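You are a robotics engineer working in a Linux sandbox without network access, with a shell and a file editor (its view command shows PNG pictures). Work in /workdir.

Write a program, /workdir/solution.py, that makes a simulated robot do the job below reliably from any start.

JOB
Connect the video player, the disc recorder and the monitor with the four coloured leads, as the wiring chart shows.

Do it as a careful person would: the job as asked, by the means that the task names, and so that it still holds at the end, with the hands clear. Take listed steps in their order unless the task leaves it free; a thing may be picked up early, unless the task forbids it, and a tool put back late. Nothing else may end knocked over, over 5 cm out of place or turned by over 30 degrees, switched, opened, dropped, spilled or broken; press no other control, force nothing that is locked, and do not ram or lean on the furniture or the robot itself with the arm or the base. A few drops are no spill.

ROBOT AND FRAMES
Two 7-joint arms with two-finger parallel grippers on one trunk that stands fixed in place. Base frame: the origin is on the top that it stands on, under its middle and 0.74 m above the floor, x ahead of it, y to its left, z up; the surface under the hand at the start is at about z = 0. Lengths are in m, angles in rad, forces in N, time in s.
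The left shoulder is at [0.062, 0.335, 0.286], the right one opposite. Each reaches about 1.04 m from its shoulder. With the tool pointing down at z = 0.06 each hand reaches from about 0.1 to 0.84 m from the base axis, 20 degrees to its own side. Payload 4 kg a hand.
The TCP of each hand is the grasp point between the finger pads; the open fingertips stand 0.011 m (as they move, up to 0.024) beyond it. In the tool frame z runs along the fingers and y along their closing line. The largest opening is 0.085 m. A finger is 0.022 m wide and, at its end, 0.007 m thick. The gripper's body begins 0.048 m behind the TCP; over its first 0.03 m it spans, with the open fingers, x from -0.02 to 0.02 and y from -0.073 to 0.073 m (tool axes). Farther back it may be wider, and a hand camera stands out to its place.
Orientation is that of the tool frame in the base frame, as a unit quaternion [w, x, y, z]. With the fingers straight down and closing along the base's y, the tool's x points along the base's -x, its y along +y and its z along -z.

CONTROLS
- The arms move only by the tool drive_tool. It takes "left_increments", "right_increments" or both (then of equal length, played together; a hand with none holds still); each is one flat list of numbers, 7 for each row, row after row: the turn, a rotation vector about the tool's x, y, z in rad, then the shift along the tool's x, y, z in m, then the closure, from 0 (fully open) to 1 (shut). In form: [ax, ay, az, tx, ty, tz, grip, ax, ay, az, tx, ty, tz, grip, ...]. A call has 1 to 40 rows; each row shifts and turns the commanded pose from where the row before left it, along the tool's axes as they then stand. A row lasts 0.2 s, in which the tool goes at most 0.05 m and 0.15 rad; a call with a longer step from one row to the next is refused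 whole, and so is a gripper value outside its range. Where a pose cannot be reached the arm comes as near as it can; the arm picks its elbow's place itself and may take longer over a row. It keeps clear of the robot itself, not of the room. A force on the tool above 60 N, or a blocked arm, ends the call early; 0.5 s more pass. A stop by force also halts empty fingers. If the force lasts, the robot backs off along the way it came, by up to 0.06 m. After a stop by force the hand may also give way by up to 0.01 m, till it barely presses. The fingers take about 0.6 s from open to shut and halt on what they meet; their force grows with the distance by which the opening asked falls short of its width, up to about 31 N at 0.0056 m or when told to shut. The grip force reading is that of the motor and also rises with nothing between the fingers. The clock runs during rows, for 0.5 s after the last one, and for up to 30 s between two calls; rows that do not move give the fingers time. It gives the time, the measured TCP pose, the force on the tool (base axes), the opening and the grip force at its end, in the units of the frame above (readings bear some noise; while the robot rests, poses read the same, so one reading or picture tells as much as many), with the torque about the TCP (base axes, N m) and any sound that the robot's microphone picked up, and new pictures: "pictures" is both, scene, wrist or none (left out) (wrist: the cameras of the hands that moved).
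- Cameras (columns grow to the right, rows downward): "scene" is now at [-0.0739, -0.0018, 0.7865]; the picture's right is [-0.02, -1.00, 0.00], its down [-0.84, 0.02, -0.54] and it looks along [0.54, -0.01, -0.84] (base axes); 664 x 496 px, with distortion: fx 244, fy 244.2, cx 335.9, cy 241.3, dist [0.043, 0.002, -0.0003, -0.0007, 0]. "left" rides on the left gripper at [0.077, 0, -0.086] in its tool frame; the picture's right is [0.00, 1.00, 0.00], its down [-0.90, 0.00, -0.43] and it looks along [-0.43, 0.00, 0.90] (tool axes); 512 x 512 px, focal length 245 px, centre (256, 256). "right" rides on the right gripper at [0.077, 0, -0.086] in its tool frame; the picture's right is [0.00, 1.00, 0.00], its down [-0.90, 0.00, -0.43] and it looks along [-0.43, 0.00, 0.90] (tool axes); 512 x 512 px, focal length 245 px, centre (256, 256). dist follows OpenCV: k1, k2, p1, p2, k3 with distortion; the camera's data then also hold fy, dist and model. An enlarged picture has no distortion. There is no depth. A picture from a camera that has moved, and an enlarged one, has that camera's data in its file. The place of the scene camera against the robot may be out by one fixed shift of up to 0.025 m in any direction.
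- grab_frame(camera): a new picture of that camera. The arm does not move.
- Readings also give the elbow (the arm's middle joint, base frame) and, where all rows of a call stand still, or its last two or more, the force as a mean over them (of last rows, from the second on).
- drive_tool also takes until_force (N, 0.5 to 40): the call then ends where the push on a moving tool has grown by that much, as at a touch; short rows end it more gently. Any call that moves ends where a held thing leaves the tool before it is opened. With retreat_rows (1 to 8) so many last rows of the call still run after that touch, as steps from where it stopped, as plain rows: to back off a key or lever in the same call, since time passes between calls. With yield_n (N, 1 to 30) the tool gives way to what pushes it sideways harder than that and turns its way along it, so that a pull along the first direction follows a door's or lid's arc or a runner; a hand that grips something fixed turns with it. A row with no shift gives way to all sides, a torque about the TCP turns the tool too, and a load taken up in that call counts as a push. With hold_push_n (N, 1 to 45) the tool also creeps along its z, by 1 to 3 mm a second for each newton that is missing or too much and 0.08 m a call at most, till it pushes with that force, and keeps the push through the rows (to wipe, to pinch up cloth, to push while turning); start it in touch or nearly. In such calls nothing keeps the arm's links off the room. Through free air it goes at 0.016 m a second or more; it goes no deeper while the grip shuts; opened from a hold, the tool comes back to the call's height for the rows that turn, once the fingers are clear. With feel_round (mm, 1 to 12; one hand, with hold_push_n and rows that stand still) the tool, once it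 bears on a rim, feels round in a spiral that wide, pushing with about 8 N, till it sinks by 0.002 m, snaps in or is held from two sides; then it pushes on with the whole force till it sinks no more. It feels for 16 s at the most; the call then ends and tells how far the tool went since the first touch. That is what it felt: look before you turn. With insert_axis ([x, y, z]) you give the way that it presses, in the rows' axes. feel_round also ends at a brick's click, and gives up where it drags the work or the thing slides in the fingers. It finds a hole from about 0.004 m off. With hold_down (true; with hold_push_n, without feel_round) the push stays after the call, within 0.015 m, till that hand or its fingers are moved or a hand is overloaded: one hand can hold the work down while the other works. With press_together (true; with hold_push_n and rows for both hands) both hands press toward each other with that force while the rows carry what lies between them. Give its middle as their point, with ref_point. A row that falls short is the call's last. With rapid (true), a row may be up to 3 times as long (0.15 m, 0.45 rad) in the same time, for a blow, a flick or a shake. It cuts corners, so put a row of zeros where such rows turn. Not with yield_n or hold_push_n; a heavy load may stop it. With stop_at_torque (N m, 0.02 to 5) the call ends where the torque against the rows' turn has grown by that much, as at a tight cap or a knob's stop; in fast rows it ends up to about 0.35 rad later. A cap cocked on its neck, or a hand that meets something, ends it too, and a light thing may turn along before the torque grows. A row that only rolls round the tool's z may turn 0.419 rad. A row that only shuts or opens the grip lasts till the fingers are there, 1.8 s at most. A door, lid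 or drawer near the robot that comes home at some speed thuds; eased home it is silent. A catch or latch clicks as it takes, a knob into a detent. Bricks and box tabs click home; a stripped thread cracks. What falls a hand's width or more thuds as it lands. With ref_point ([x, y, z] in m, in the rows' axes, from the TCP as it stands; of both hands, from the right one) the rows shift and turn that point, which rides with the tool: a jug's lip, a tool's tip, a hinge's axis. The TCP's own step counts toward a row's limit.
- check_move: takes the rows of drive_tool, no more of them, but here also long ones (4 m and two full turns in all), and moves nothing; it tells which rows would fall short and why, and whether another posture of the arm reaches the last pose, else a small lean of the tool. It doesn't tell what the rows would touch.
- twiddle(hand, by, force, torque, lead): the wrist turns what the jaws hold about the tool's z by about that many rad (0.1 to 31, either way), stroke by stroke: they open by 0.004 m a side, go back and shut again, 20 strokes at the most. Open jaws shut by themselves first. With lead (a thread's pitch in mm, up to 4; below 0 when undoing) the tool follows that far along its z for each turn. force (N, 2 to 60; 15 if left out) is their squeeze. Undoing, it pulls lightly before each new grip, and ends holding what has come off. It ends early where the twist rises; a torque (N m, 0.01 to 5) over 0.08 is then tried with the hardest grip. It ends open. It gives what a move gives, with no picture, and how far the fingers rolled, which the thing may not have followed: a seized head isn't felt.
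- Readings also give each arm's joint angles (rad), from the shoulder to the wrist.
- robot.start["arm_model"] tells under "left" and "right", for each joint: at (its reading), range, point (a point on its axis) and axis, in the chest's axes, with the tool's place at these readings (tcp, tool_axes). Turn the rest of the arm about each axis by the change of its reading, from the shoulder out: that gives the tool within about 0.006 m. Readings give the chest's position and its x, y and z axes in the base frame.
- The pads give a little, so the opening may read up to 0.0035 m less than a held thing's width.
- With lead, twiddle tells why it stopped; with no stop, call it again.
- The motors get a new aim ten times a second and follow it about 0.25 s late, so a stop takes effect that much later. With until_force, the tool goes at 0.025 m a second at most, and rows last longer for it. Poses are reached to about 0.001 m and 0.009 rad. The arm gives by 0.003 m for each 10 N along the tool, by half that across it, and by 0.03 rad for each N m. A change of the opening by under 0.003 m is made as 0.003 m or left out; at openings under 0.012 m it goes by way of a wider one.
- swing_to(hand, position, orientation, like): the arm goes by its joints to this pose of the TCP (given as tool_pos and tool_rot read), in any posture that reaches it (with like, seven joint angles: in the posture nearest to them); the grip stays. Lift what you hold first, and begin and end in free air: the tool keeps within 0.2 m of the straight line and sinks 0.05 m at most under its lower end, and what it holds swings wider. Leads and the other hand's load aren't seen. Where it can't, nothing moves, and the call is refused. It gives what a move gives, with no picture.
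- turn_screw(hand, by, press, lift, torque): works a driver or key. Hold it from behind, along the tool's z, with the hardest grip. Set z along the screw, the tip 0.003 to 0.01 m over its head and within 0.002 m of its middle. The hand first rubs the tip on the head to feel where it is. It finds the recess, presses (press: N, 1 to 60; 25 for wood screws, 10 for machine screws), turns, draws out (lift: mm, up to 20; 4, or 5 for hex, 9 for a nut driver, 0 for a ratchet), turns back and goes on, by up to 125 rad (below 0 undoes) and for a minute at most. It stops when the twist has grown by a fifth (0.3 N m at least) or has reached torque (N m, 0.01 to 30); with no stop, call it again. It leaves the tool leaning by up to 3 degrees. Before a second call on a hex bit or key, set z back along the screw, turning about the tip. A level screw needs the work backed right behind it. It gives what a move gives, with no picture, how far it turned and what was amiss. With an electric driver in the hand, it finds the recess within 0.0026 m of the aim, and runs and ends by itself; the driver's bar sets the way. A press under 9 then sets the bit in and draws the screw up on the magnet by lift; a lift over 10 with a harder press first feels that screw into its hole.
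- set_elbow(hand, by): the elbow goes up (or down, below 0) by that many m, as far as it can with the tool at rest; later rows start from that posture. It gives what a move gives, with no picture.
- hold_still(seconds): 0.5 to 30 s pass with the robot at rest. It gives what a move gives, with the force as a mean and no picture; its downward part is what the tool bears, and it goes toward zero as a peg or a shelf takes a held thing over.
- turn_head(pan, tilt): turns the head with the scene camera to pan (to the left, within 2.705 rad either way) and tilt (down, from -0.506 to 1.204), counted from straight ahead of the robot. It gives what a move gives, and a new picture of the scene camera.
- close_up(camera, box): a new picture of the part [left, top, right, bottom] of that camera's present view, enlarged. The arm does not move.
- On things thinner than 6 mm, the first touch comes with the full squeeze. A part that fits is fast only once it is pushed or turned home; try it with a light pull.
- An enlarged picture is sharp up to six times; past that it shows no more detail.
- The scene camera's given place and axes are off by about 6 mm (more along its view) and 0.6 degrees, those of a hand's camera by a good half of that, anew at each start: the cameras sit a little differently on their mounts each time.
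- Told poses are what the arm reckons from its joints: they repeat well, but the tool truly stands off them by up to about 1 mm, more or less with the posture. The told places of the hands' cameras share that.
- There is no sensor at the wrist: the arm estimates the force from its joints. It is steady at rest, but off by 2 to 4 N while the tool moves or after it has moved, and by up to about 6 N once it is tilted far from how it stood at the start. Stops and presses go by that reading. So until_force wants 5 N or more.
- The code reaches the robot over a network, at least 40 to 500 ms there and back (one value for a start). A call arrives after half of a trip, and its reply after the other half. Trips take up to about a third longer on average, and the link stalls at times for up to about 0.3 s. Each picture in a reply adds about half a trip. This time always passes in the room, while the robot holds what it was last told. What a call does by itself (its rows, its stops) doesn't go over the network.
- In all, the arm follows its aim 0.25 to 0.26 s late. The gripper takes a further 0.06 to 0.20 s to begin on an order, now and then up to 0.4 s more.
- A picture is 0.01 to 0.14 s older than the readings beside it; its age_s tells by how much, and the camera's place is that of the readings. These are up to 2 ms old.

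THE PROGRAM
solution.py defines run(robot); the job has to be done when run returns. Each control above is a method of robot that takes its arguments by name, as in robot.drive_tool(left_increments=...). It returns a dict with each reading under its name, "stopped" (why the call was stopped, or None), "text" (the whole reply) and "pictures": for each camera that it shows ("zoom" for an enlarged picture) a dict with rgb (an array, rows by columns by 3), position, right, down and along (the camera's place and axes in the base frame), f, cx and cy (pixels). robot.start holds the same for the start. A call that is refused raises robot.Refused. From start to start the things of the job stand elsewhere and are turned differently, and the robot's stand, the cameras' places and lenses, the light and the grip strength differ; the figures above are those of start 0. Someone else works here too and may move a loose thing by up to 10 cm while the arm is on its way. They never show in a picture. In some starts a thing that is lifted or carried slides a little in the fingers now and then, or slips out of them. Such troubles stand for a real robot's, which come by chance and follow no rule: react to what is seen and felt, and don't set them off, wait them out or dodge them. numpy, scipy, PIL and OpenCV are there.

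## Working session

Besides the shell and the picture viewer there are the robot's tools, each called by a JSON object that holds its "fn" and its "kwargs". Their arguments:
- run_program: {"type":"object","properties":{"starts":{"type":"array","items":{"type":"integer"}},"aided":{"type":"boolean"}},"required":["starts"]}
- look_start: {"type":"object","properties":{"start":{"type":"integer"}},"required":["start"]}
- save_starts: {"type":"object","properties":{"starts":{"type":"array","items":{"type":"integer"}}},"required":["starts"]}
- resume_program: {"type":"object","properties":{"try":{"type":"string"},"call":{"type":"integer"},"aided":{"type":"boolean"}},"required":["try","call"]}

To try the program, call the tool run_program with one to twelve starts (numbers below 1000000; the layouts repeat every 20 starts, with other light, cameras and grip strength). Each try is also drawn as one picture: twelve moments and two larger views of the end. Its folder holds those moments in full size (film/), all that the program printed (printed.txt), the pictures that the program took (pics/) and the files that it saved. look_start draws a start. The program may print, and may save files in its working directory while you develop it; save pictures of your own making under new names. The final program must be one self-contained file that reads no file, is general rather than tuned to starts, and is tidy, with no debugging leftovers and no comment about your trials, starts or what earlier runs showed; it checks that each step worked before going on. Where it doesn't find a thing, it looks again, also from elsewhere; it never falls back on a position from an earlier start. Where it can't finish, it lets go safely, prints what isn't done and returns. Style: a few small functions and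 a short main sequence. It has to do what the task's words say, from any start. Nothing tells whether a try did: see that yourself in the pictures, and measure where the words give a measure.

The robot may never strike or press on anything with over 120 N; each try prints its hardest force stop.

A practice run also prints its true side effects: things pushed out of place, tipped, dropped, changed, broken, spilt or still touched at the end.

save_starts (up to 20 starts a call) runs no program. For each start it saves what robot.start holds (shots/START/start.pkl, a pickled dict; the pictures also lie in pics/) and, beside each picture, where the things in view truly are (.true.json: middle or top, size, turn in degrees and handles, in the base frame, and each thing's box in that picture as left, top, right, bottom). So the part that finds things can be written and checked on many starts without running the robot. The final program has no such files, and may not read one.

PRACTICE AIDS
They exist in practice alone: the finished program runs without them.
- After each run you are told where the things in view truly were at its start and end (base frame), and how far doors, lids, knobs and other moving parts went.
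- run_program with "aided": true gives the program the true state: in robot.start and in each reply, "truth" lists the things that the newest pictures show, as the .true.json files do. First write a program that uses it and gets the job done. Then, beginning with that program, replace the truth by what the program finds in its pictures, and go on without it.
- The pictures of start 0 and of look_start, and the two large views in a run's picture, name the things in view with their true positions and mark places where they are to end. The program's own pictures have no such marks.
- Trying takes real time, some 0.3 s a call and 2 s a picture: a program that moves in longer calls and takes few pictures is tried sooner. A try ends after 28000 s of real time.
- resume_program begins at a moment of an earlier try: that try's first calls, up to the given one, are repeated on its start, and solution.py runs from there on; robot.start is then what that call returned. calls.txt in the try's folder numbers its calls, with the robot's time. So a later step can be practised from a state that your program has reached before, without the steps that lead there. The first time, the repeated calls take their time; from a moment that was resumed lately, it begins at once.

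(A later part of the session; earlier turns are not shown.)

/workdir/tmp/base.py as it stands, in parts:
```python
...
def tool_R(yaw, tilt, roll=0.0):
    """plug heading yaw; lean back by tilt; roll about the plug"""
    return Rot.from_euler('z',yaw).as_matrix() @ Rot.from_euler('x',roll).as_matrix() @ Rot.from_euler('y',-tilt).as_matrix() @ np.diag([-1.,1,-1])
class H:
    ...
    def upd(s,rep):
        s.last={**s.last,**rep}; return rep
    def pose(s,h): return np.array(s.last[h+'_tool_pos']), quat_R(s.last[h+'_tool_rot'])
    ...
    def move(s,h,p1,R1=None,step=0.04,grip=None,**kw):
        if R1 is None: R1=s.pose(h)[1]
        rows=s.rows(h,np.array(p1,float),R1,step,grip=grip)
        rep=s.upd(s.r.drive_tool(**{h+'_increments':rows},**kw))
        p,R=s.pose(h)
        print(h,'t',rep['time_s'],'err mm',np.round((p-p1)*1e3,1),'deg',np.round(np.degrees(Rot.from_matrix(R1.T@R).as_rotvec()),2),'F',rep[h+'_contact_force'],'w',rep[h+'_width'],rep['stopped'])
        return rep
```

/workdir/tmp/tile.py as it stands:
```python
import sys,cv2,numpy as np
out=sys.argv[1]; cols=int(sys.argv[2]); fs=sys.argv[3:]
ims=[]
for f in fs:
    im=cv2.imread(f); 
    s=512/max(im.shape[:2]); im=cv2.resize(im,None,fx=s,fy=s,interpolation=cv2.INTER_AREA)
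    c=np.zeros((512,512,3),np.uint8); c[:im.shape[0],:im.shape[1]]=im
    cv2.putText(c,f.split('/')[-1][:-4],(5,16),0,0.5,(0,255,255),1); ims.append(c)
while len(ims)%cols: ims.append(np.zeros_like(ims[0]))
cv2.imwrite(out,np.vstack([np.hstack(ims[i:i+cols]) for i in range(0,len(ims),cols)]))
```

View /workdir/tmp/a.png

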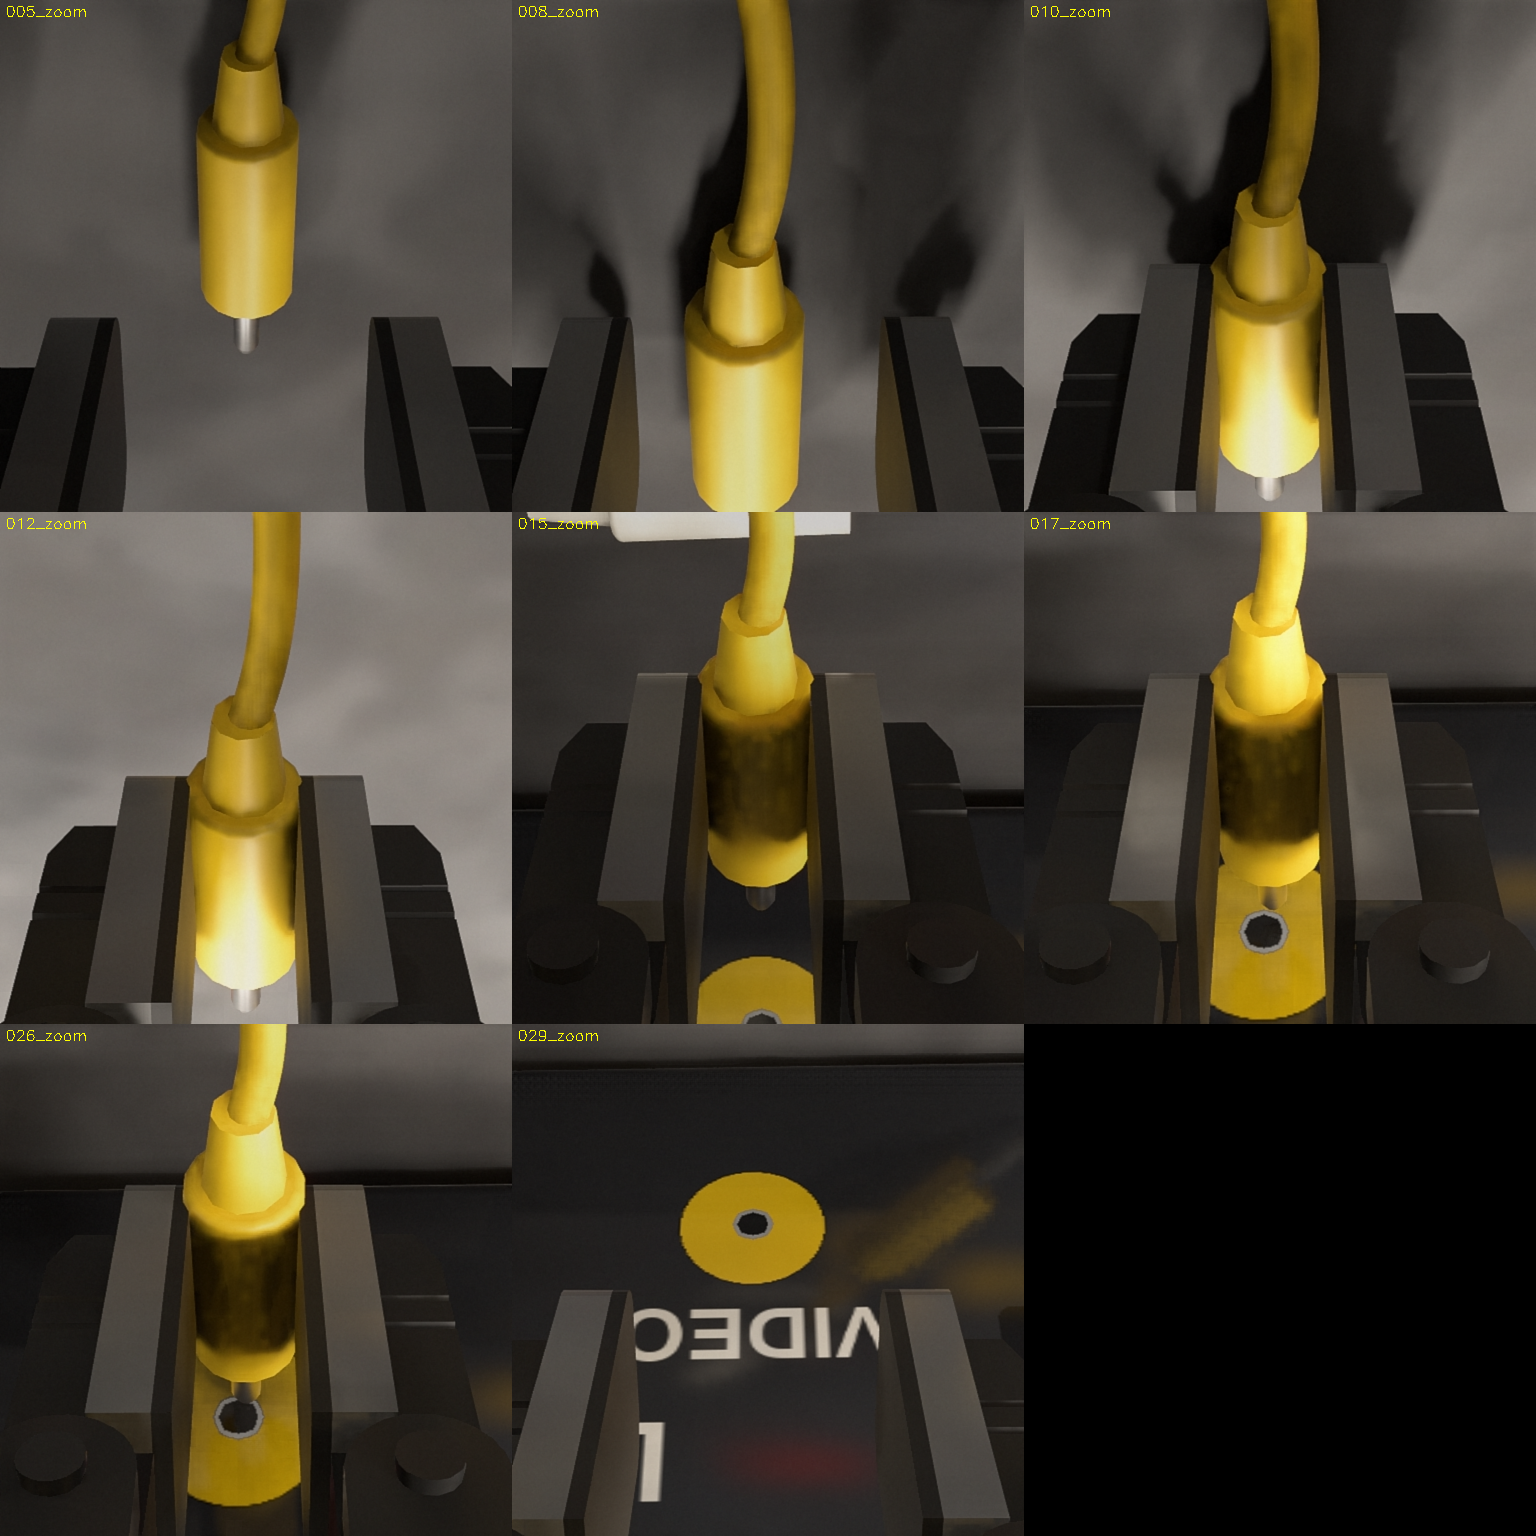

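```bash
cd /workdir; cat runs/004_start1/calls.txt | tr '\n' ';'; cat tmp/base.py > solution.py; cat >> solution.py <<'E'
D=np.radians
def things(rep): 
    t=rep['truth']; return t['things'] if isinstance(t,dict) else t
def show(rep):
    print('   ',[(x['name'][:9],x['centre'],x.get('tilt')) for x in things(rep) if x['name'] in ('video player',) or (x['name']=='yellow plug' and x['centre'][1]>0)])
def run(robot):
    h=H(robot)
    print(robot.start.keys())
    p,R=h.pose('left')
    a=D(-2); n=np.array([np.cos(a),np.sin(a),0]); l=np.array([-n[1],n[0],0])
    def step(d,g=1,**kw):
        rep=h.upd(robot.drive_tool(left_increments=[0,0,0]+[float(x) for x in R.T@d]+[g],**kw))
        q,_=h.pose('left'); print(rep['time_s'],np.round([(q-p)@n*1e3,(q-p)@l*1e3,(q-p)[2]*1e3],1),rep['left_contact_force'],rep['left_width'],rep['stopped'],[(k,v) for k,v in rep.items() if 'sound' in k or 'hear' in k],[x for x in rep['text'].split('\n') if not x.startswith(('left','right','chest','time'))])
        if 'truth' in rep: show(rep)
        return rep
    step(-0.0008*l+[0,0,0.001],pictures='wrist')
    robot.close_up(camera='left',box=[206,246,306,346])
    for k in range(16):
        rep=step(0.0015*n,pictures='wrist' if k%4==3 else 'none')
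        if k in(3,7): robot.close_up(camera='left',box=[206,246,306,346])
        if abs(rep['left_contact_force'][0])>21: break
    robot.close_up(camera='left',box=[206,246,306,346])
    for k in range(8):
        rep=step(-0.001*n)
        if rep['left_contact_force'][0]>4: break
    step(0.001*n)
    step(0*n,0.7,pictures='wrist')
    robot.close_up(camera='left',box=[206,246,306,346])
    step(-0.04*R[:,2],0.7,pictures='wrist')
    robot.close_up(camera='left',box=[206,216,306,316])
    h.grip['left']=0
    rep=h.move('left',[0.35,0.2,0.25],tool_R(0,0),grip=0,pictures='both'); show(rep)
E
```

```text
1 1.6 s drive_tool;2 5.2 s drive_tool;3 7.0 s drive_tool;4 7.4 s close_up;5 9.1 s drive_tool;6 10.0 s drive_tool;7 10.2 s close_up;8 11.5 s drive_tool;9 11.8 s close_up;10 13.0 s drive_tool;11 13.2 s close_up;12 17.7 s drive_tool;13 18.8 s drive_tool;14 19.1 s close_up;15 20.0 s drive_tool;16 20.3 s close_up;17 21.1 s drive_tool;18 22.1 s drive_tool;19 23.1 s drive_tool;20 24.0 s drive_tool;21 24.9 s drive_tool;22 25.8 s drive_tool;23 26.7 s drive_tool;24 26.9 s close_up;25 28.4 s drive_tool;26 29.6 s drive_tool;27 29.9 s close_up;28 31.4 s drive_tool;
```

{"fn": "resume_program", "kwargs": {"try": "runs/004_start1", "call": 16, "aided": true}}

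```text
start 1: the program ran to its end; ended at 48 s after 35 calls; force stops 0; side effects: none; picture: runs/005_start1/film.png
truly, at the start (base frame, m): yellow lead middle [0.413, 0.111, 0.003]; yellow plug middle [0.369, 0.327, 0.006], turned 17.0 degrees; yellow plug middle [0.424, -0.111, 0.006], turned -177.0 degrees; white lead middle [0.385, 0.015, 0.003]; white plug middle [0.371, 0.237, 0.006], turned 1.0 degrees; white plug middle [0.408, -0.205, 0.006], turned -175.0 degrees; red lead middle [0.3, 0.111, 0.003]; red plug middle [0.298, 0.333, 0.006], turned 1.0 degrees; red plug middle [0.298, -0.112, 0.006], turned 179.0 degrees; blue lead middle [0.199, -0.011, 0.003]; blue plug middle [0.189, 0.211, 0.006], turned 3.0 degrees; blue plug middle [0.204, -0.234, 0.006], turned -179.0 degrees; video player middle [0.552, 0.272, 0.05], turned -92.0 degrees; disc recorder middle [0.571, -0.076, 0.055], turned -92.0 degrees; video monitor middle [0.55, -0.351, 0.117], turned -91.0 degrees
truly, at the end (base frame, m): yellow lead middle [0.356, 0.086, 0.013]; yellow plug middle [0.424, 0.236, 0.042], turned -83.0 degrees; yellow plug middle [0.428, -0.113, 0.006], turned -152.0 degrees; white lead middle [0.385, 0.016, 0.003]; white plug middle [0.372, 0.237, 0.006], turned 4.0 degrees; white plug middle [0.409, -0.205, 0.006], turned -178.0 degrees; red lead middle [0.3, 0.111, 0.003]; red plug middle [0.298, 0.333, 0.006], turned 1.0 degrees; red plug middle [0.298, -0.112, 0.006], turned 179.0 degrees; blue lead middle [0.199, -0.011, 0.003]; blue plug middle [0.189, 0.211, 0.006], turned 3.0 degrees; blue plug middle [0.204, -0.234, 0.006], turned -179.0 degrees; video player middle [0.552, 0.272, 0.05], turned -92.0 degrees; video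 monitor middle [0.55, -0.351, 0.117], turned -91.0 degrees; disc recorder middle [0.571, -0.076, 0.055], turned -92.0 degrees
12.2 -1.1  1.6] [-9.7, 1.3, 3.2] 0.0115 None [] []
    [('yellow pl', [0.423, 0.236, 0.041], 91), ('video pla', [0.552, 0.272, 0.05], 0)]
32.9 [12.9 -0.8  1.7] [-11.7, -0.3, 3.1] 0.0115 None [] []
    [('yellow pl', [0.424, 0.236, 0.042], 91), ('video pla', [0.552, 0.272, 0.05], 0)]
33.7 [13.4 -0.9  1.5] [-13.8, -0.5, 3.5] 0.0115 None [] []
    [('yellow pl', [0.424, 0.236, 0.041], 91), ('video pla', [0.552, 0.272, 0.05], 0)]
34.5 [13.6 -0.8  1.4] [-16.3, -0.3, 4.4] 0.0115 None [] []
    [('yellow pl', [0.424, 0.236, 0.041], 92), ('video pla', [0.552, 0.272, 0.05], 0)]
35.3 [13.8 -0.8  1.2] [-20.0, -0.4, 4.9] 0.0115 None [] []
    [('yellow pl', [0.424, 0.236, 0.041], 92), ('video pla', [0.552, 0.272, 0.05], 0)]
36.4 [13.8 -1.   1.1] [-17.8, 1.5, 4.7] 0.0115 None [] []
    [('yellow pl', [0.424, 0.236, 0.041], 92), ('video pla', [0.552, 0.272, 0.05], 0)]
37.3 [13.8 -0.9  1.1] [-15.8, 0.3, 3.9] 0.0115 None [] []
    [('yellow pl', [0.424, 0.236, 0.041], 92), ('video pla', [0.552, 0.272, 0.05], 0)]
38.1 [13.8 -0.9  1. ] [-13.9, 0.0, 3.4] 0.0115 None [] []
    [('yellow pl', [0.424, 0.236, 0.041], 92), ('video pla', [0.552, 0.272, 0.05], 0)]
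38.9 [13.7 -0.9  1. ] [-12.0, -0.1, 2.8] 0.0115 None [] []
    [('yellow pl', [0.424, 0.236, 0.041], 92), ('video pla', [0.552, 0.272, 0.05], 0)]
39.7 [13.7 -0.9  0.9] [-10.0, -0.2, 2.1] 0.0115 None [] []
    [('yellow pl', [0.424, 0.236, 0.041], 93), ('video pla', [0.552, 0.272, 0.05], 0)]
40.5 [13.7 -0.9  0.9] [-7.9, -0.2, 1.6] 0.0115 None [] []
    [('yellow pl', [0.424, 0.236, 0.041], 93), ('video pla', [0.552, 0.272, 0.05], 0)]
41.4 [13.6 -0.9  0.8] [-5.8, -0.4, 0.8] 0.0115 None [] []
    [('yellow pl', [0.424, 0.236, 0.041], 93), ('video pla', [0.552, 0.272, 0.05], 0)]
42.2 [13.6 -0.9  0.8] [-3.8, -0.4, 0.4] 0.0115 None [] []
    [('yellow pl', [0.424, 0.236, 0.041], 93), ('video pla', [0.552, 0.272, 0.05], 0)]
43.0 [13.6 -0.9  0.8] [-5.8, -0.4, 1.0] 0.0115 None [] []
    [('yellow pl', [0.424, 0.236, 0.041], 93), ('video pla', [0.552, 0.272, 0.05], 0)]
44.5 [13.6 -0.9  0.8] [0.6, -0.3, -1.9] 0.0256 None [] []
    [('yellow pl', [0.424, 0.236, 0.042], 91), ('video pla', [0.552, 0.272, 0.05], 0)]
45.6 [ 2.1 -1.6 38.9] [1.5, 0.2, -3.4] 0.0256 None [] []
    [('yellow pl', [0.424, 0.236, 0.042], 91), ('video pla', [0.552, 0.272, 0.05], 0)]
left t 47.6 err mm [ 0.6  0.1 -0.2] deg [ 0.   -0.23  0.11] F [-0.1, -1.3, -1.3] w 0.0851 None
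    [('yellow pl', [0.424, 0.236, 0.042], 91), ('video pla', [0.552, 0.272, 0.05], 0)]
```

```bash
cd /workdir; cut -c1-130 runs/005_start1/printed.txt | grep -v "^    " | head -20; python3 tmp/tile.py tmp/a.png 3 $(ls runs/005_start1/pics/*zoom.png | tail -6)
```

```text
dict_keys(['stopped', 'text', 'time_s', 'left_tool_pos', 'left_tool_rot', 'left_contact_force', 'left_torque', 'left_width', 'left
21.2 [-1.2 -1.1  1.1] [1.5, -0.1, -3.3] 0.0115 None [] []
22.2 [ 0.5 -1.2  1.1] [1.0, 1.4, -2.5] 0.0115 None [] []
23.1 [ 2.7 -1.1  1. ] [-1.0, -1.1, -2.2] 0.0115 None [] []
23.9 [ 3.6 -1.2  1. ] [-1.8, -1.2, -1.6] 0.0115 None [] []
24.7 [ 4.4 -1.   1.1] [-4.7, 0.2, -2.0] 0.0115 None [] []
25.9 [ 4.5 -1.   1.2] [-7.0, 0.4, -1.6] 0.0115 None [] []
26.8 [ 4.7 -1.   1.4] [-11.7, 0.7, 0.1] 0.0115 None [] []
27.6 [ 4.7 -1.   1.4] [-13.8, 0.9, 0.5] 0.0115 None [] []
28.4 [ 4.9 -1.   1.5] [-15.5, 1.0, 0.9] 0.0115 None [] []
29.5 [10.6 -1.1  1.6] [-3.8, 1.9, -0.6] 0.0115 None [] []
30.3 [11.1 -1.1  1.6] [-5.7, 1.8, 1.3] 0.0115 None [] []
31.1 [11.7 -1.1  1.5] [-7.8, 1.6, 2.1] 0.0115 None [] []
32.0 [12.2 -1.1  1.6] [-9.7, 1.3, 3.2] 0.0115 None [] []
32.9 [12.9 -0.8  1.7] [-11.7, -0.3, 3.1] 0.0115 None [] []
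33.7 [13.4 -0.9  1.5] [-13.8, -0.5, 3.5] 0.0115 None [] []
34.5 [13.6 -0.8  1.4] [-16.3, -0.3, 4.4] 0.0115 None [] []
35.3 [13.8 -0.8  1.2] [-20.0, -0.4, 4.9] 0.0115 None [] []
36.4 [13.8 -1.   1.1] [-17.8, 1.5, 4.7] 0.0115 None [] []
37.3 [13.8 -0.9  1.1] [-15.8, 0.3, 3.9] 0.0115 None [] []
```

View /workdir/tmp/a.png

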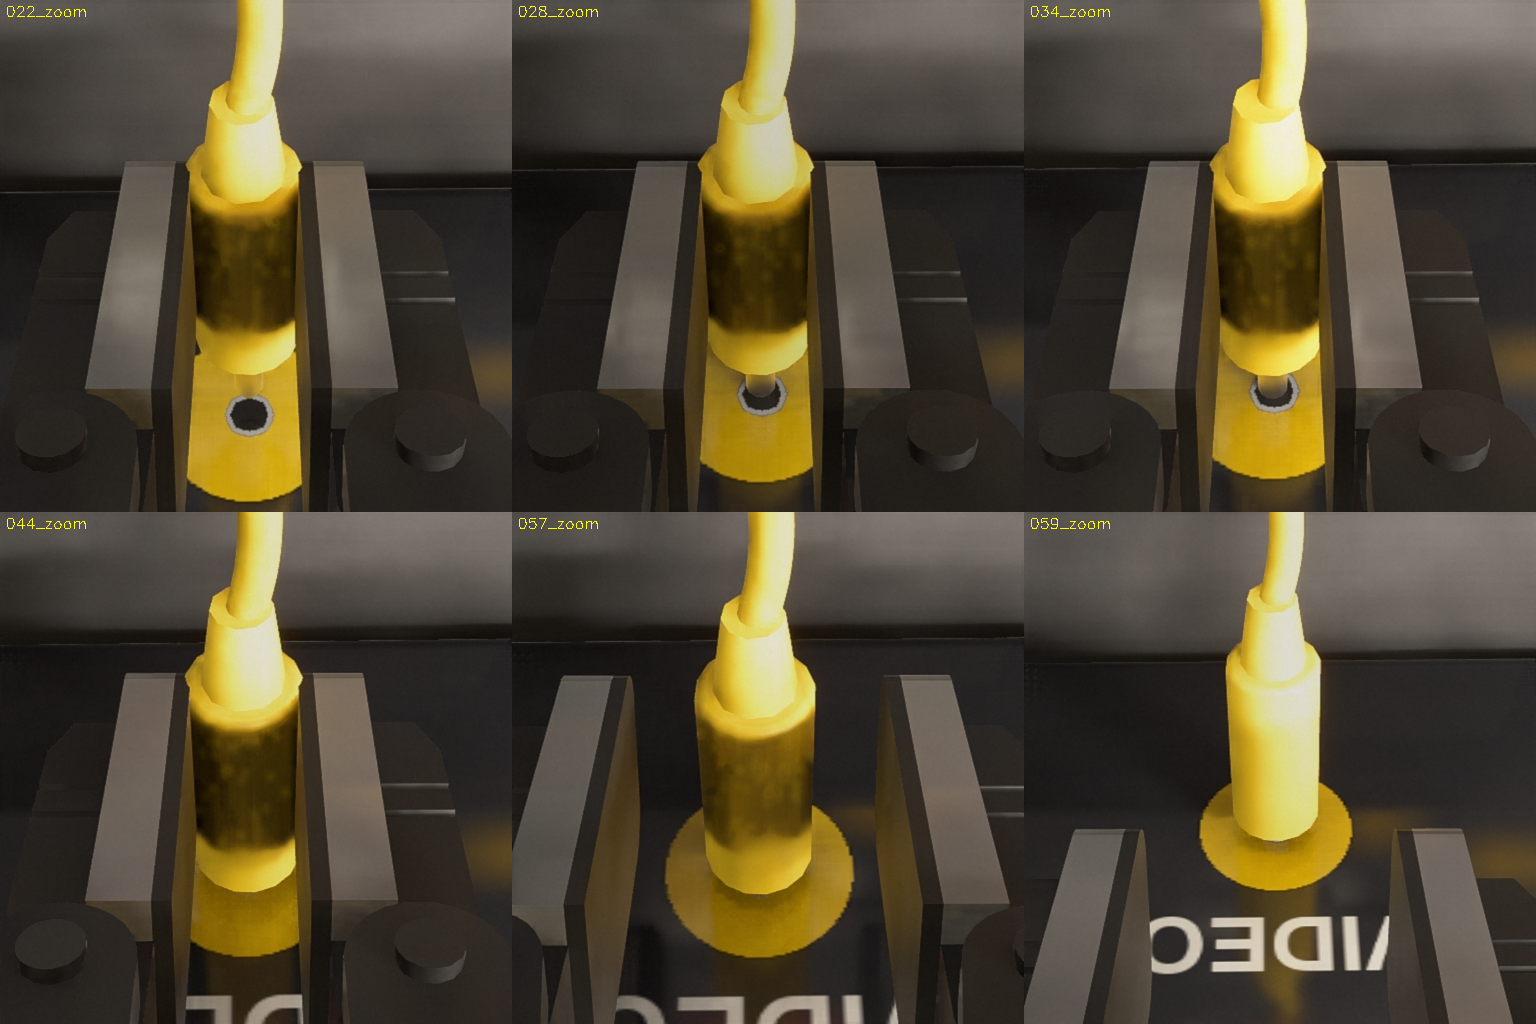

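```bash
cd /workdir; cat runs/005_start1/calls.txt | tr '\n' ';'; cat tmp/base.py > solution.py; cat >> solution.py <<'E'
D=np.radians
def things(rep): 
    t=rep['truth']; return t['things'] if isinstance(t,dict) else t
def show(rep):
    return [(x['centre'],x.get('tilt')) for x in things(rep) if x['name'] in ('video player',) or (x['name']=='yellow plug' and x['centre'][1]>0)]
def run(robot):
    h=H(robot)
    known=set(robot.start.keys()); print(known)
    p,R=h.pose('left')
    a=D(-2); n=np.array([np.cos(a),np.sin(a),0]); l=np.array([-n[1],n[0],0])
    def step(d,g=1,**kw):
        rep=h.upd(robot.drive_tool(left_increments=[0,0,0]+[float(x) for x in R.T@d]+[g],**kw))
        q,_=h.pose('left'); print(rep['time_s'],np.round([(q-p)@n*1e3,(q-p)@l*1e3,(q-p)[2]*1e3],1),rep['left_contact_force'],rep['stopped'],[x for x in rep['text'].split('\n') if x.split(':')[0] not in known and 'allow a turn' not in x],show(rep))
        return rep
    for k in range(14):
        rep=step(0.0015*n,pictures='wrist' if k%4==3 else 'none')
        if abs(rep['left_contact_force'][0])>35: break
    robot.close_up(camera='left',box=[206,246,306,346])
    for k in range(12):
        rep=step(-0.002*n)
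        if rep['left_contact_force'][0]>4: break
    step(0*n,0.7,pictures='wrist')
    robot.close_up(camera='left',box=[206,246,306,346])
    step(-0.04*R[:,2],0.7,pictures='wrist')
    robot.close_up(camera='left',box=[206,216,306,316])
E
```

```text
1 1.6 s drive_tool;2 5.2 s drive_tool;3 7.0 s drive_tool;4 7.4 s close_up;5 9.1 s drive_tool;6 10.0 s drive_tool;7 10.2 s close_up;8 11.5 s drive_tool;9 11.8 s close_up;10 13.0 s drive_tool;11 13.2 s close_up;12 17.7 s drive_tool;13 18.8 s drive_tool;14 19.1 s close_up;15 20.0 s drive_tool;16 20.3 s close_up;17 21.2 s drive_tool;18 21.3 s close_up;19 22.2 s drive_tool;20 23.1 s drive_tool;21 23.9 s drive_tool;22 24.7 s drive_tool;23 24.9 s close_up;24 25.9 s drive_tool;25 26.8 s drive_tool;26 27.6 s drive_tool;27 28.4 s drive_tool;28 28.6 s close_up;29 29.5 s drive_tool;30 30.3 s drive_tool;31 31.1 s drive_tool;32 32.0 s drive_tool;33 32.9 s drive_tool;34 33.7 s drive_tool;35 34.5 s drive_tool;36 35.3 s drive_tool;37 35.5 s close_up;38 36.4 s drive_tool;39 37.3 s drive_tool;40 38.1 s drive_tool;41 38.9 s drive_tool;42 39.7 s drive_tool;43 40.5 s drive_tool;44 41.4 s drive_tool;45 42.2 s drive_tool;46 43.0 s drive_tool;47 44.5 s drive_tool;48 44.7 s close_up;49 45.6 s drive_tool;50 45.8 s close_up;51 47.6 s drive_tool;
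```

{"fn": "resume_program", "kwargs": {"try": "runs/005_start1", "call": 30, "aided": true}}

```text
start 1: the program ran to its end; ended at 52 s after 27 calls; force stops 0; side effects: none; picture: runs/006_start1/film.png
truly, at the start (base frame, m): yellow lead middle [0.413, 0.111, 0.003]; yellow plug middle [0.369, 0.327, 0.006], turned 17.0 degrees; yellow plug middle [0.424, -0.111, 0.006], turned -177.0 degrees; white lead middle [0.385, 0.015, 0.003]; white plug middle [0.371, 0.237, 0.006], turned 1.0 degrees; white plug middle [0.408, -0.205, 0.006], turned -175.0 degrees; red lead middle [0.3, 0.111, 0.003]; red plug middle [0.298, 0.333, 0.006], turned 1.0 degrees; red plug middle [0.298, -0.112, 0.006], turned 179.0 degrees; blue lead middle [0.199, -0.011, 0.003]; blue plug middle [0.189, 0.211, 0.006], turned 3.0 degrees; blue plug middle [0.204, -0.234, 0.006], turned -179.0 degrees; video player middle [0.552, 0.272, 0.05], turned -92.0 degrees; disc recorder middle [0.571, -0.076, 0.055], turned -92.0 degrees; video monitor middle [0.55, -0.351, 0.117], turned -91.0 degrees
truly, at the end (base frame, m): yellow lead middle [0.358, 0.086, 0.013]; yellow plug middle [0.429, 0.236, 0.041], turned -80.0 degrees; yellow plug middle [0.428, -0.113, 0.006], turned -152.0 degrees; white lead middle [0.385, 0.016, 0.003]; white plug middle [0.372, 0.237, 0.006], turned 4.0 degrees; white plug middle [0.409, -0.205, 0.006], turned -178.0 degrees; red lead middle [0.3, 0.111, 0.003]; red plug middle [0.298, 0.333, 0.006], turned 1.0 degrees; red plug middle [0.298, -0.112, 0.006], turned 179.0 degrees; blue lead middle [0.199, -0.011, 0.003]; blue plug middle [0.189, 0.211, 0.006], turned 3.0 degrees; blue plug middle [0.204, -0.234, 0.006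], turned -179.0 degrees; video player middle [0.553, 0.272, 0.05], turned -92.0 degrees; video monitor middle [0.55, -0.351, 0.117], turned -91.0 degrees; disc recorder middle [0.571, -0.076, 0.055], turned -92.0 degrees
[ 0.8 -0.2  0.2] [-9.7, 1.3, 3.2] None [] [([0.423, 0.236, 0.041], 91), ([0.552, 0.272, 0.05], 0)]
32.8 [ 1.4 -0.3  0.1] [-11.5, 1.6, 3.2] None [] [([0.424, 0.236, 0.042], 91), ([0.552, 0.272, 0.05], 0)]
33.6 [ 2.  -0.1 -0.1] [-14.1, 0.5, 3.0] None [] [([0.424, 0.236, 0.041], 91), ([0.552, 0.272, 0.05], 0)]
34.5 [ 2.1 -0.  -0.2] [-16.6, 0.7, 3.8] None [] [([0.424, 0.236, 0.041], 92), ([0.552, 0.272, 0.05], 0)]
35.3 [ 2.4 -0.  -0.4] [-20.4, 0.5, 4.4] None [] [([0.424, 0.236, 0.041], 92), ([0.552, 0.272, 0.05], 0)]
36.2 [ 2.5 -0.  -0.4] [-22.1, 2.9, 5.2] None [] [([0.424, 0.236, 0.041], 92), ([0.552, 0.272, 0.05], 0)]
37.0 [ 2.7  0.2 -0.6] [-24.6, 2.3, 5.4] None [] [([0.424, 0.236, 0.041], 93), ([0.552, 0.272, 0.05], 0)]
37.9 [ 3.4  0.  -1. ] [-26.3, 3.4, 4.3] None [] [([0.425, 0.236, 0.041], 93), ([0.552, 0.272, 0.05], 0)]
38.7 [ 5.  -0.1 -1.2] [-28.0, 3.6, 4.4] None [] [([0.425, 0.236, 0.041], 93), ([0.552, 0.272, 0.05], 0)]
39.5 [ 5.2 -0.1 -1.3] [-29.7, 4.0, 5.2] None [] [([0.425, 0.236, 0.041], 93), ([0.552, 0.272, 0.05], 0)]
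40.4 [10.6 -0.  -1.2] [-21.3, 1.9, 4.9] None ['heard: snap'] [([0.429, 0.236, 0.041], 92), ([0.553, 0.272, 0.05], 0)]
41.2 [10.7 -0.  -1.1] [-24.8, 2.1, 5.3] None [] [([0.429, 0.236, 0.041], 92), ([0.553, 0.272, 0.05], 0)]
42.1 [10.7 -0.  -1.1] [-26.8, 2.2, 5.6] None [] [([0.429, 0.236, 0.041], 92), ([0.553, 0.272, 0.05], 0)]
43.1 [10.7 -0.  -1.1] [-22.7, 2.0, 4.4] None [] [([0.429, 0.236, 0.041], 92), ([0.553, 0.272, 0.05], 0)]
43.9 [10.6 -0.  -1.2] [-18.5, 1.7, 3.2] None [] [([0.429, 0.236, 0.041], 92), ([0.553, 0.272, 0.05], 0)]
44.8 [10.5 -0.  -1.3] [-14.4, 1.6, 2.0] None [] [([0.429, 0.236, 0.041], 92), ([0.553, 0.272, 0.05], 0)]
45.6 [10.4 -0.  -1.4] [-10.6, 1.5, 0.9] None [] [([0.429, 0.236, 0.041], 93), ([0.553, 0.272, 0.05], 0)]
46.4 [10.3 -0.1 -1.5] [-6.3, 1.5, -0.6] None [] [([0.429, 0.236, 0.041], 93), ([0.553, 0.272, 0.05], 0)]
47.3 [10.2 -0.1 -1.6] [-2.7, 1.0, -2.0] None [] [([0.429, 0.236, 0.041], 93), ([0.553, 0.272, 0.05], 0)]
48.1 [10.1 -0.1 -1.6] [1.8, 0.7, -3.3] None [] [([0.429, 0.236, 0.041], 93), ([0.553, 0.272, 0.05], 0)]
48.9 [10.  -0.2 -1.6] [6.0, 0.5, -4.6] None [] [([0.429, 0.236, 0.041], 93), ([0.553, 0.272, 0.05], 0)]
50.4 [10.1 -0.1 -1.5] [-0.7, 0.6, -0.1] None ['left_mean force: [-0.6, 0.79, -0.17]', 'right_mean force: [-0.81, -0.04, 0.43]'] [([0.429, 0.236, 0.041], 92), ([0.553, 0.272, 0.05], 0)]
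51.5 [-6.5 -0.3 37.2] [0.7, -1.5, -1.5] None [] [([0.429, 0.236, 0.041], 92), ([0.553, 0.272, 0.05], 0)]
```

```bash
cd /workdir; cat tmp/base.py > solution.py; cat >> solution.py <<'E'
D=np.radians
def things(rep): 
    t=rep['truth']; return t['things'] if isinstance(t,dict) else t
def show(rep):
    return [(x['centre'],x.get('tilt')) for x in things(rep) if x['name'] in ('video player',) or (x['name']=='yellow plug' and x['centre'][1]>0)]
def run(robot):
    h=H(robot)
    known=set(robot.start.keys())
    p,R=h.pose('left')
    a=D(-2); n=np.array([np.cos(a),np.sin(a),0]); l=np.array([-n[1],n[0],0])
    def step(d,g=1,rows=1,**kw):
        rep=h.upd(robot.drive_tool(left_increments=([0,0,0]+[float(x) for x in R.T@d]+[g])*rows,**kw))
        q,_=h.pose('left'); print(rep['time_s'],np.round([(q-p)@n*1e3,(q-p)@l*1e3,(q-p)[2]*1e3],1),rep['left_contact_force'],rep['stopped'],[x for x in rep['text'].split('\n') if x.split(':')[0] not in known and 'allow a turn' not in x],set(rep)-known,show(rep))
        return rep
    step(0.002*n,pictures='wrist')
    step(0*n,rows=10,hold_push_n=28,feel_round=4,insert_axis=[float(x) for x in R.T@n],pictures='wrist')
    robot.close_up(camera='left',box=[206,246,306,346])
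    step(0*n,rows=10,hold_push_n=32,insert_axis=[float(x) for x in R.T@n],pictures='wrist')
    step(0*n,0.7,pictures='wrist')
    robot.close_up(camera='left',box=[206,246,306,346])
E
```

```text
(no output)
```

{"fn": "resume_program", "kwargs": {"try": "runs/004_start1", "call": 16, "aided": true}}

```text
start 1: the program ran to its end; ended at 31 s after 6 calls; force stops 0; side effects: none; picture: runs/007_start1/film.png
truly, at the start (base frame, m): yellow lead middle [0.413, 0.111, 0.003]; yellow plug middle [0.369, 0.327, 0.006], turned 17.0 degrees; yellow plug middle [0.424, -0.111, 0.006], turned -177.0 degrees; white lead middle [0.385, 0.015, 0.003]; white plug middle [0.371, 0.237, 0.006], turned 1.0 degrees; white plug middle [0.408, -0.205, 0.006], turned -175.0 degrees; red lead middle [0.3, 0.111, 0.003]; red plug middle [0.298, 0.333, 0.006], turned 1.0 degrees; red plug middle [0.298, -0.112, 0.006], turned 179.0 degrees; blue lead middle [0.199, -0.011, 0.003]; blue plug middle [0.189, 0.211, 0.006], turned 3.0 degrees; blue plug middle [0.204, -0.234, 0.006], turned -179.0 degrees; video player middle [0.552, 0.272, 0.05], turned -92.0 degrees; disc recorder middle [0.571, -0.076, 0.055], turned -92.0 degrees; video monitor middle [0.55, -0.351, 0.117], turned -91.0 degrees
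truly, at the end (base frame, m): yellow lead middle [0.358, 0.086, 0.013]; yellow plug middle [0.428, 0.236, 0.042], turned -82.0 degrees; yellow plug middle [0.428, -0.113, 0.006], turned -152.0 degrees; white lead middle [0.385, 0.016, 0.003]; white plug middle [0.372, 0.237, 0.006], turned 4.0 degrees; white plug middle [0.409, -0.205, 0.006], turned -177.0 degrees; red lead middle [0.3, 0.111, 0.003]; red plug middle [0.298, 0.333, 0.006], turned 1.0 degrees; red plug middle [0.298, -0.112, 0.006], turned 179.0 degrees; blue lead middle [0.199, -0.011, 0.003]; blue plug middle [0.189, 0.211, 0.006], turned 3.0 degrees; blue plug middle [0.204, -0.234, 0.006], turned -179.0 degrees; video player middle [0.552, 0.272, 0.05], turned -92.0 degrees; video monitor middle [0.55, -0.351, 0.117], turned -91.0 degrees; disc recorder middle [0.571, -0.076, 0.055], turned -92.0 degrees
21.2 [ 1.5 -0.2  0. ] [2.1, -0.5, -2.9] None [] {"left joints allow a turn about the tool's z of"} [([0.413, 0.237, 0.04], 91), ([0.552, 0.272, 0.05], 0)]
26.3 [21.7 -0.8  2.3] [-1.5, 0.6, 0.7] stopped in row 10 (left hand): it sank and bears again, or is held from two sides; the commanded pose is now the measured one ['left_mean force: [-13.19, -0.2, 1.04]', 'right_mean force: [-0.73, -0.05, 0.26]', 'the left tool went since the first touch: [0.0183, -0.0008, 0.0022]', 'heard: snap', 'stopped in row 10 (left hand): it sank and bears again, or is held from two sides; the commanded pose is now the measured one'] {'left_mean force', 'right_mean force', 'the left tool went since the first touch', 'stopped in row 10 (left hand)', 'heard', "left joints allow a turn about the tool's z of"} [([0.428, 0.236, 0.042], 90), ([0.552, 0.272, 0.05], 0)]
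29.2 [23.5 -0.6  1. ] [-28.9, 2.6, 11.3] None ['left_mean force: [-25.2, 2.2, 10.91]', 'right_mean force: [-0.72, -0.05, 0.27]'] {'left_mean force', 'right_mean force', "left joints allow a turn about the tool's z of"} [([0.428, 0.236, 0.041], 92), ([0.552, 0.272, 0.05], 0)]
30.7 [23.3 -0.6  1.1] [-0.2, 1.0, -0.3] None ['left_mean force: [-0.32, 1.02, -0.25]', 'right_mean force: [-0.72, -0.06, 0.24]'] {'left_mean force', 'right_mean force', "left joints allow a turn about the tool's z of"} [([0.428, 0.236, 0.042], 91), ([0.552, 0.272, 0.05], 0)]
```

```bash
cat /workdir/runs/007*/printed.txt
```

```text
21.2 [ 1.5 -0.2  0. ] [2.1, -0.5, -2.9] None [] {"left joints allow a turn about the tool's z of"} [([0.413, 0.237, 0.04], 91), ([0.552, 0.272, 0.05], 0)]
26.3 [21.7 -0.8  2.3] [-1.5, 0.6, 0.7] stopped in row 10 (left hand): it sank and bears again, or is held from two sides; the commanded pose is now the measured one ['left_mean force: [-13.19, -0.2, 1.04]', 'right_mean force: [-0.73, -0.05, 0.26]', 'the left tool went since the first touch: [0.0183, -0.0008, 0.0022]', 'heard: snap', 'stopped in row 10 (left hand): it sank and bears again, or is held from two sides; the commanded pose is now the measured one'] {'left_mean force', 'right_mean force', 'the left tool went since the first touch', 'stopped in row 10 (left hand)', 'heard', "left joints allow a turn about the tool's z of"} [([0.428, 0.236, 0.042], 90), ([0.552, 0.272, 0.05], 0)]
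29.2 [23.5 -0.6  1. ] [-28.9, 2.6, 11.3] None ['left_mean force: [-25.2, 2.2, 10.91]', 'right_mean force: [-0.72, -0.05, 0.27]'] {'left_mean force', 'right_mean force', "left joints allow a turn about the tool's z of"} [([0.428, 0.236, 0.041], 92), ([0.552, 0.272, 0.05], 0)]
30.7 [23.3 -0.6  1.1] [-0.2, 1.0, -0.3] None ['left_mean force: [-0.32, 1.02, -0.25]', 'right_mean force: [-0.72, -0.06, 0.24]'] {'left_mean force', 'right_mean force', "left joints allow a turn about the tool's z of"} [([0.428, 0.236, 0.042], 91), ([0.552, 0.272, 0.05], 0)]
```

```bash
cd /workdir; cat tmp/base.py > solution.py; cat >> solution.py <<'E'
D=np.radians
def things(rep): 
    t=rep['truth']; return t['things'] if isinstance(t,dict) else t
JOBS=[('yellow','left','video player',-0.04),('yellow','right','disc recorder',0.105),('white','left','video player',-0.09),('white','right','disc recorder',0.055),
 ('red','left','video player',-0.14),('red','right','disc recorder',0.005),('blue','left','disc recorder',-0.06),('blue','right','video monitor',0.07)]
def run(robot):
    h=H(robot)
    home={'left':[0.33,0.36,0.25],'right':[0.30,-0.36,0.28]}
    for a in home: h.move(a,home[a],tool_R(D(30 if a=='left' else -30),0))
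    for col,arm,devn,off in JOBS:
        rep=robot.grab_frame(camera='scene'); T=things(rep)
        print(col,arm,[(x['name'][:3],x['centre'],x.get('yaw')) for x in T if 'lead' not in x['name']])
        c=[x for x in T if x['name']==col+' plug' and x['centre'][2]<0.03]
        dev=[x for x in T if x['name']==devn]
        if not c or not dev: print('not seen'); continue
        dev=dev[0]
        sg=1 if arm=='left' else -1
        pl=max(c,key=lambda x:sg*x['centre'][1])
        yaw=D(pl['yaw']+90); d=np.array([np.cos(yaw),np.sin(yaw),0])
        if d[1]*sg<0: d=-d; yaw+=np.pi
        roll=D(-12) if pl['centre'][0]>0.39 else 0
        R=tool_R(yaw,D(20),roll*sg)
        g=np.array(pl['centre'])-0.004*d
        tip=g+np.array([0,0,-0.006+0.001+0.0038+abs(np.sin(roll))*0.013])
        tcp=tip-0.0238*R[:,2]
        h.move(arm,tcp-0.13*R[:,2],R,grip=0.74)
        h.move(arm,tcp-0.02*R[:,2],R,pictures='wrist')
        h.move(arm,tcp,R)
        h.grip[arm]=1
        h.upd(robot.drive_tool(**{arm+'_increments':[0,0,0,0,0,0,1]}))
        p,R=h.pose(arm)
        rep=h.move(arm,tcp+[-0.02,0,0.07],R,pictures='wrist')
        robot.close_up(camera=arm,box=[206,236,306,336])
        a=D(dev['yaw']+90); n=np.array([np.cos(a),np.sin(a),0]); l=np.array([-n[1],n[0],0])
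        s=np.array(dev['centre'])-0.11*n+off*l; s[2]=0.042
        pin=R.T@(np.array(pl['centre'])+0.026*d-p); pin[1]=0
        R2=tool_R(a,D(20))
        h.move(arm,s-0.06*n-R2@pin+[0,0,0.04],R2)
        h.move(arm,s-0.03*n-R2@pin,R2)
        h.move(arm,s-0.004*n-R2@pin,R2,pictures='wrist')
        robot.close_up(camera=arm,box=[206,246,306,346])
        rep=h.upd(robot.drive_tool(**{arm+'_increments':[0,0,0,0,0,0,1]*10},hold_push_n=28,feel_round=4,insert_axis=[float(x) for x in R2.T@n],pictures='wrist'))
        print('   PUSH',rep['time_s'],rep['stopped'],rep.get('heard'),rep.get(f'the {arm} tool went since the first touch'),rep[arm+'_mean force'],[(x['name'],x['centre']) for x in things(rep) if x['name']==devn])
        robot.close_up(camera=arm,box=[206,246,306,346])
        h.grip[arm]=0.74
        h.upd(robot.drive_tool(**{arm+'_increments':[0,0,0,0,0,0,0.74]}))
        p,_=h.pose(arm)
        h.move(arm,p-0.10*R2[:,2],R2,pictures='wrist')
        h.move(arm,home[arm],tool_R(D(30*sg),0))
E
```

```text
(no output)
```

{"fn": "run_program", "kwargs": {"starts": [1], "aided": true}}

```text
start 1: the program ran to its end; ended at 119 s after 70 calls; force stops 0; side effects: none; picture: runs/008_start1/film.png
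truly, at the start (base frame, m): yellow lead middle [0.413, 0.111, 0.003]; yellow plug middle [0.369, 0.327, 0.006], turned 17.0 degrees; yellow plug middle [0.424, -0.111, 0.006], turned -177.0 degrees; white lead middle [0.385, 0.015, 0.003]; white plug middle [0.371, 0.237, 0.006], turned 1.0 degrees; white plug middle [0.408, -0.205, 0.006], turned -175.0 degrees; red lead middle [0.3, 0.111, 0.003]; red plug middle [0.298, 0.333, 0.006], turned 1.0 degrees; red plug middle [0.298, -0.112, 0.006], turned 179.0 degrees; blue lead middle [0.199, -0.011, 0.003]; blue plug middle [0.189, 0.211, 0.006], turned 3.0 degrees; blue plug middle [0.204, -0.234, 0.006], turned -179.0 degrees; video player middle [0.552, 0.272, 0.05], turned -92.0 degrees; disc recorder middle [0.571, -0.076, 0.055], turned -92.0 degrees; video monitor middle [0.55, -0.351, 0.117], turned -91.0 degrees
truly, at the end (base frame, m): yellow lead middle [0.35, 0.098, 0.013]; yellow plug middle [0.438, 0.236, 0.042], turned -90.0 degrees; yellow plug middle [0.417, -0.091, 0.006], turned -142.0 degrees; white lead middle [0.348, 0.034, 0.003]; white plug middle [0.373, 0.243, 0.006], turned -37.0 degrees; white plug middle [0.405, -0.177, 0.006], turned -161.0 degrees; red lead middle [0.288, 0.043, 0.012]; red plug middle [0.44, 0.136, 0.042], turned -86.0 degrees; red plug middle [0.308, -0.136, 0.006], turned -144.0 degrees; blue lead middle [0.247, -0.124, 0.003]; blue plug middle [0.196, 0.092, 0.006], turned 12.0 degrees; blue plug middle [0.327, -0.331, 0.006], turned -154.0 degrees; video monitor middle [0.55, -0.351, 0.117], turned -91.0 degrees; video player middle [0.561, 0.277, 0.05], turned -89.0 degrees
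he measured one snap [0.051, -0.0128, 0.0001] [-16.66, 0.8, 1.65] [('video player', [0.561, 0.277, 0.05])]
left t 86.6 err mm [-0.5 -0.5 -0.3] deg [-0.1   0.17 -0.21] F [-0.5, 0.2, 1.0] w 0.0218 None
left t 88.7 err mm [1.1 0.5 0.5] deg [0.44 0.12 0.2 ] F [-0.8, 0.4, -2.6] w 0.0218 None
red right [('yel', [0.438, 0.236, 0.042], -90.0), ('yel', [0.417, -0.091, 0.006], -142.0), ('whi', [0.373, 0.243, 0.006], -37.0), ('whi', [0.405, -0.177, 0.006], -161.0), ('red', [0.44, 0.136, 0.042], -86.0), ('red', [0.308, -0.136, 0.006], -144.0), ('blu', [0.189, 0.212, 0.006], 4.0), ('blu', [0.205, -0.234, 0.006], 179.0), ('vid', [0.55, -0.351, 0.117], -91.0), ('vid', [0.561, 0.277, 0.05], -89.0)]
not seen
blue left [('yel', [0.438, 0.236, 0.042], -90.0), ('yel', [0.417, -0.091, 0.006], -142.0), ('whi', [0.373, 0.243, 0.006], -37.0), ('whi', [0.405, -0.177, 0.006], -161.0), ('red', [0.44, 0.136, 0.042], -86.0), ('red', [0.308, -0.136, 0.006], -144.0), ('blu', [0.189, 0.212, 0.006], 4.0), ('blu', [0.205, -0.234, 0.006], 179.0), ('vid', [0.55, -0.351, 0.117], -91.0), ('vid', [0.561, 0.277, 0.05], -89.0)]
not seen
blue right [('yel', [0.438, 0.236, 0.042], -90.0), ('yel', [0.417, -0.091, 0.006], -142.0), ('whi', [0.373, 0.243, 0.006], -37.0), ('whi', [0.405, -0.177, 0.006], -161.0), ('red', [0.44, 0.136, 0.042], -86.0), ('red', [0.308, -0.136, 0.006], -144.0), ('blu', [0.189, 0.212, 0.006], 4.0), ('blu', [0.205, -0.234, 0.006], 179.0), ('vid', [0.55, -0.351, 0.117], -91.0), ('vid', [0.561, 0.277, 0.05], -89.0)]
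right t 92.0 err mm [-0.4 -0.4 -0.8] deg [-0.1  -0.28  0.  ] F [-1.1, 1.3, -0.5] w 0.0224 None
right t 93.2 err mm [-0.  -0.2 -0.3] deg [ 0.3  -0.21 -0.07] F [-0.9, 0.5, 0.2] w 0.0224 None
right t 94.1 err mm [ 0.7 -0.  -0.1] deg [-0.35 -0.03 -0.03] F [-0.4, 0.6, 0.3] w 0.0224 None
right t 96.4 err mm [-0.  -0.9  0.3] deg [-0.01 -0.01 -0.08] F [-0.8, 0.1, -0.6] w 0.0122 None
right t 98.5 err mm [-89.3  32.1  -2.8] deg [ 1.720e+01 -3.000e-02  4.864e+01] F [0.1, -0.5, 0.5] w 0.0122 None
right t 99.6 err mm [-117.1   32.6   36.8] deg [17.46  0.16 47.45] F [-0.1, -0.4, 0.3] w 0.0122 None
right t 101.3 err mm [-132.    31.6   34.6] deg [16.24  0.08 44.17] F [-0.5, -0.9, -1.2] w 0.0122 None
   PUSH 114.2 None None None [-0.62, -0.1, -0.46] [('video monitor', [0.55, -0.351, 0.117])]
right t 116.5 err mm [ 30.8   0.5 -79.5] deg [14.19  0.5  38.25] F [0.3, -1.3, 0.0] w 0.0224 None
right t 118.5 err mm [ 1.6 -1.   0.7] deg [ 0.    0.   -0.45] F [-0.4, -0.2, 0.2] w 0.0224 None
```

```bash
cd /workdir; grep "PUSH\|not seen\|stopped" runs/008*/printed.txt | cut -c1-330
```

```text
   PUSH 23.8 stopped in row 10 (left hand): it sank and bears again, or is held from two sides; the commanded pose is now the measured one snap [0.0139, -0.0002, 0.0008] [-12.78, 0.42, 1.09] [('video player', [0.552, 0.272, 0.05])]
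not seen
   PUSH 58.3 None None [0.0019, -0.0013, 0.0001] [-8.26, 0.49, -1.52] [('video player', [0.541, 0.278, 0.05])]
not seen
   PUSH 84.0 stopped in row 10 (left hand): it sank and bears again, or is held from two sides; the commanded pose is now the measured one snap [0.051, -0.0128, 0.0001] [-16.66, 0.8, 1.65] [('video player', [0.561, 0.277, 0.05])]
not seen
not seen
   PUSH 114.2 None None None [-0.62, -0.1, -0.46] [('video monitor', [0.55, -0.351, 0.117])]
```

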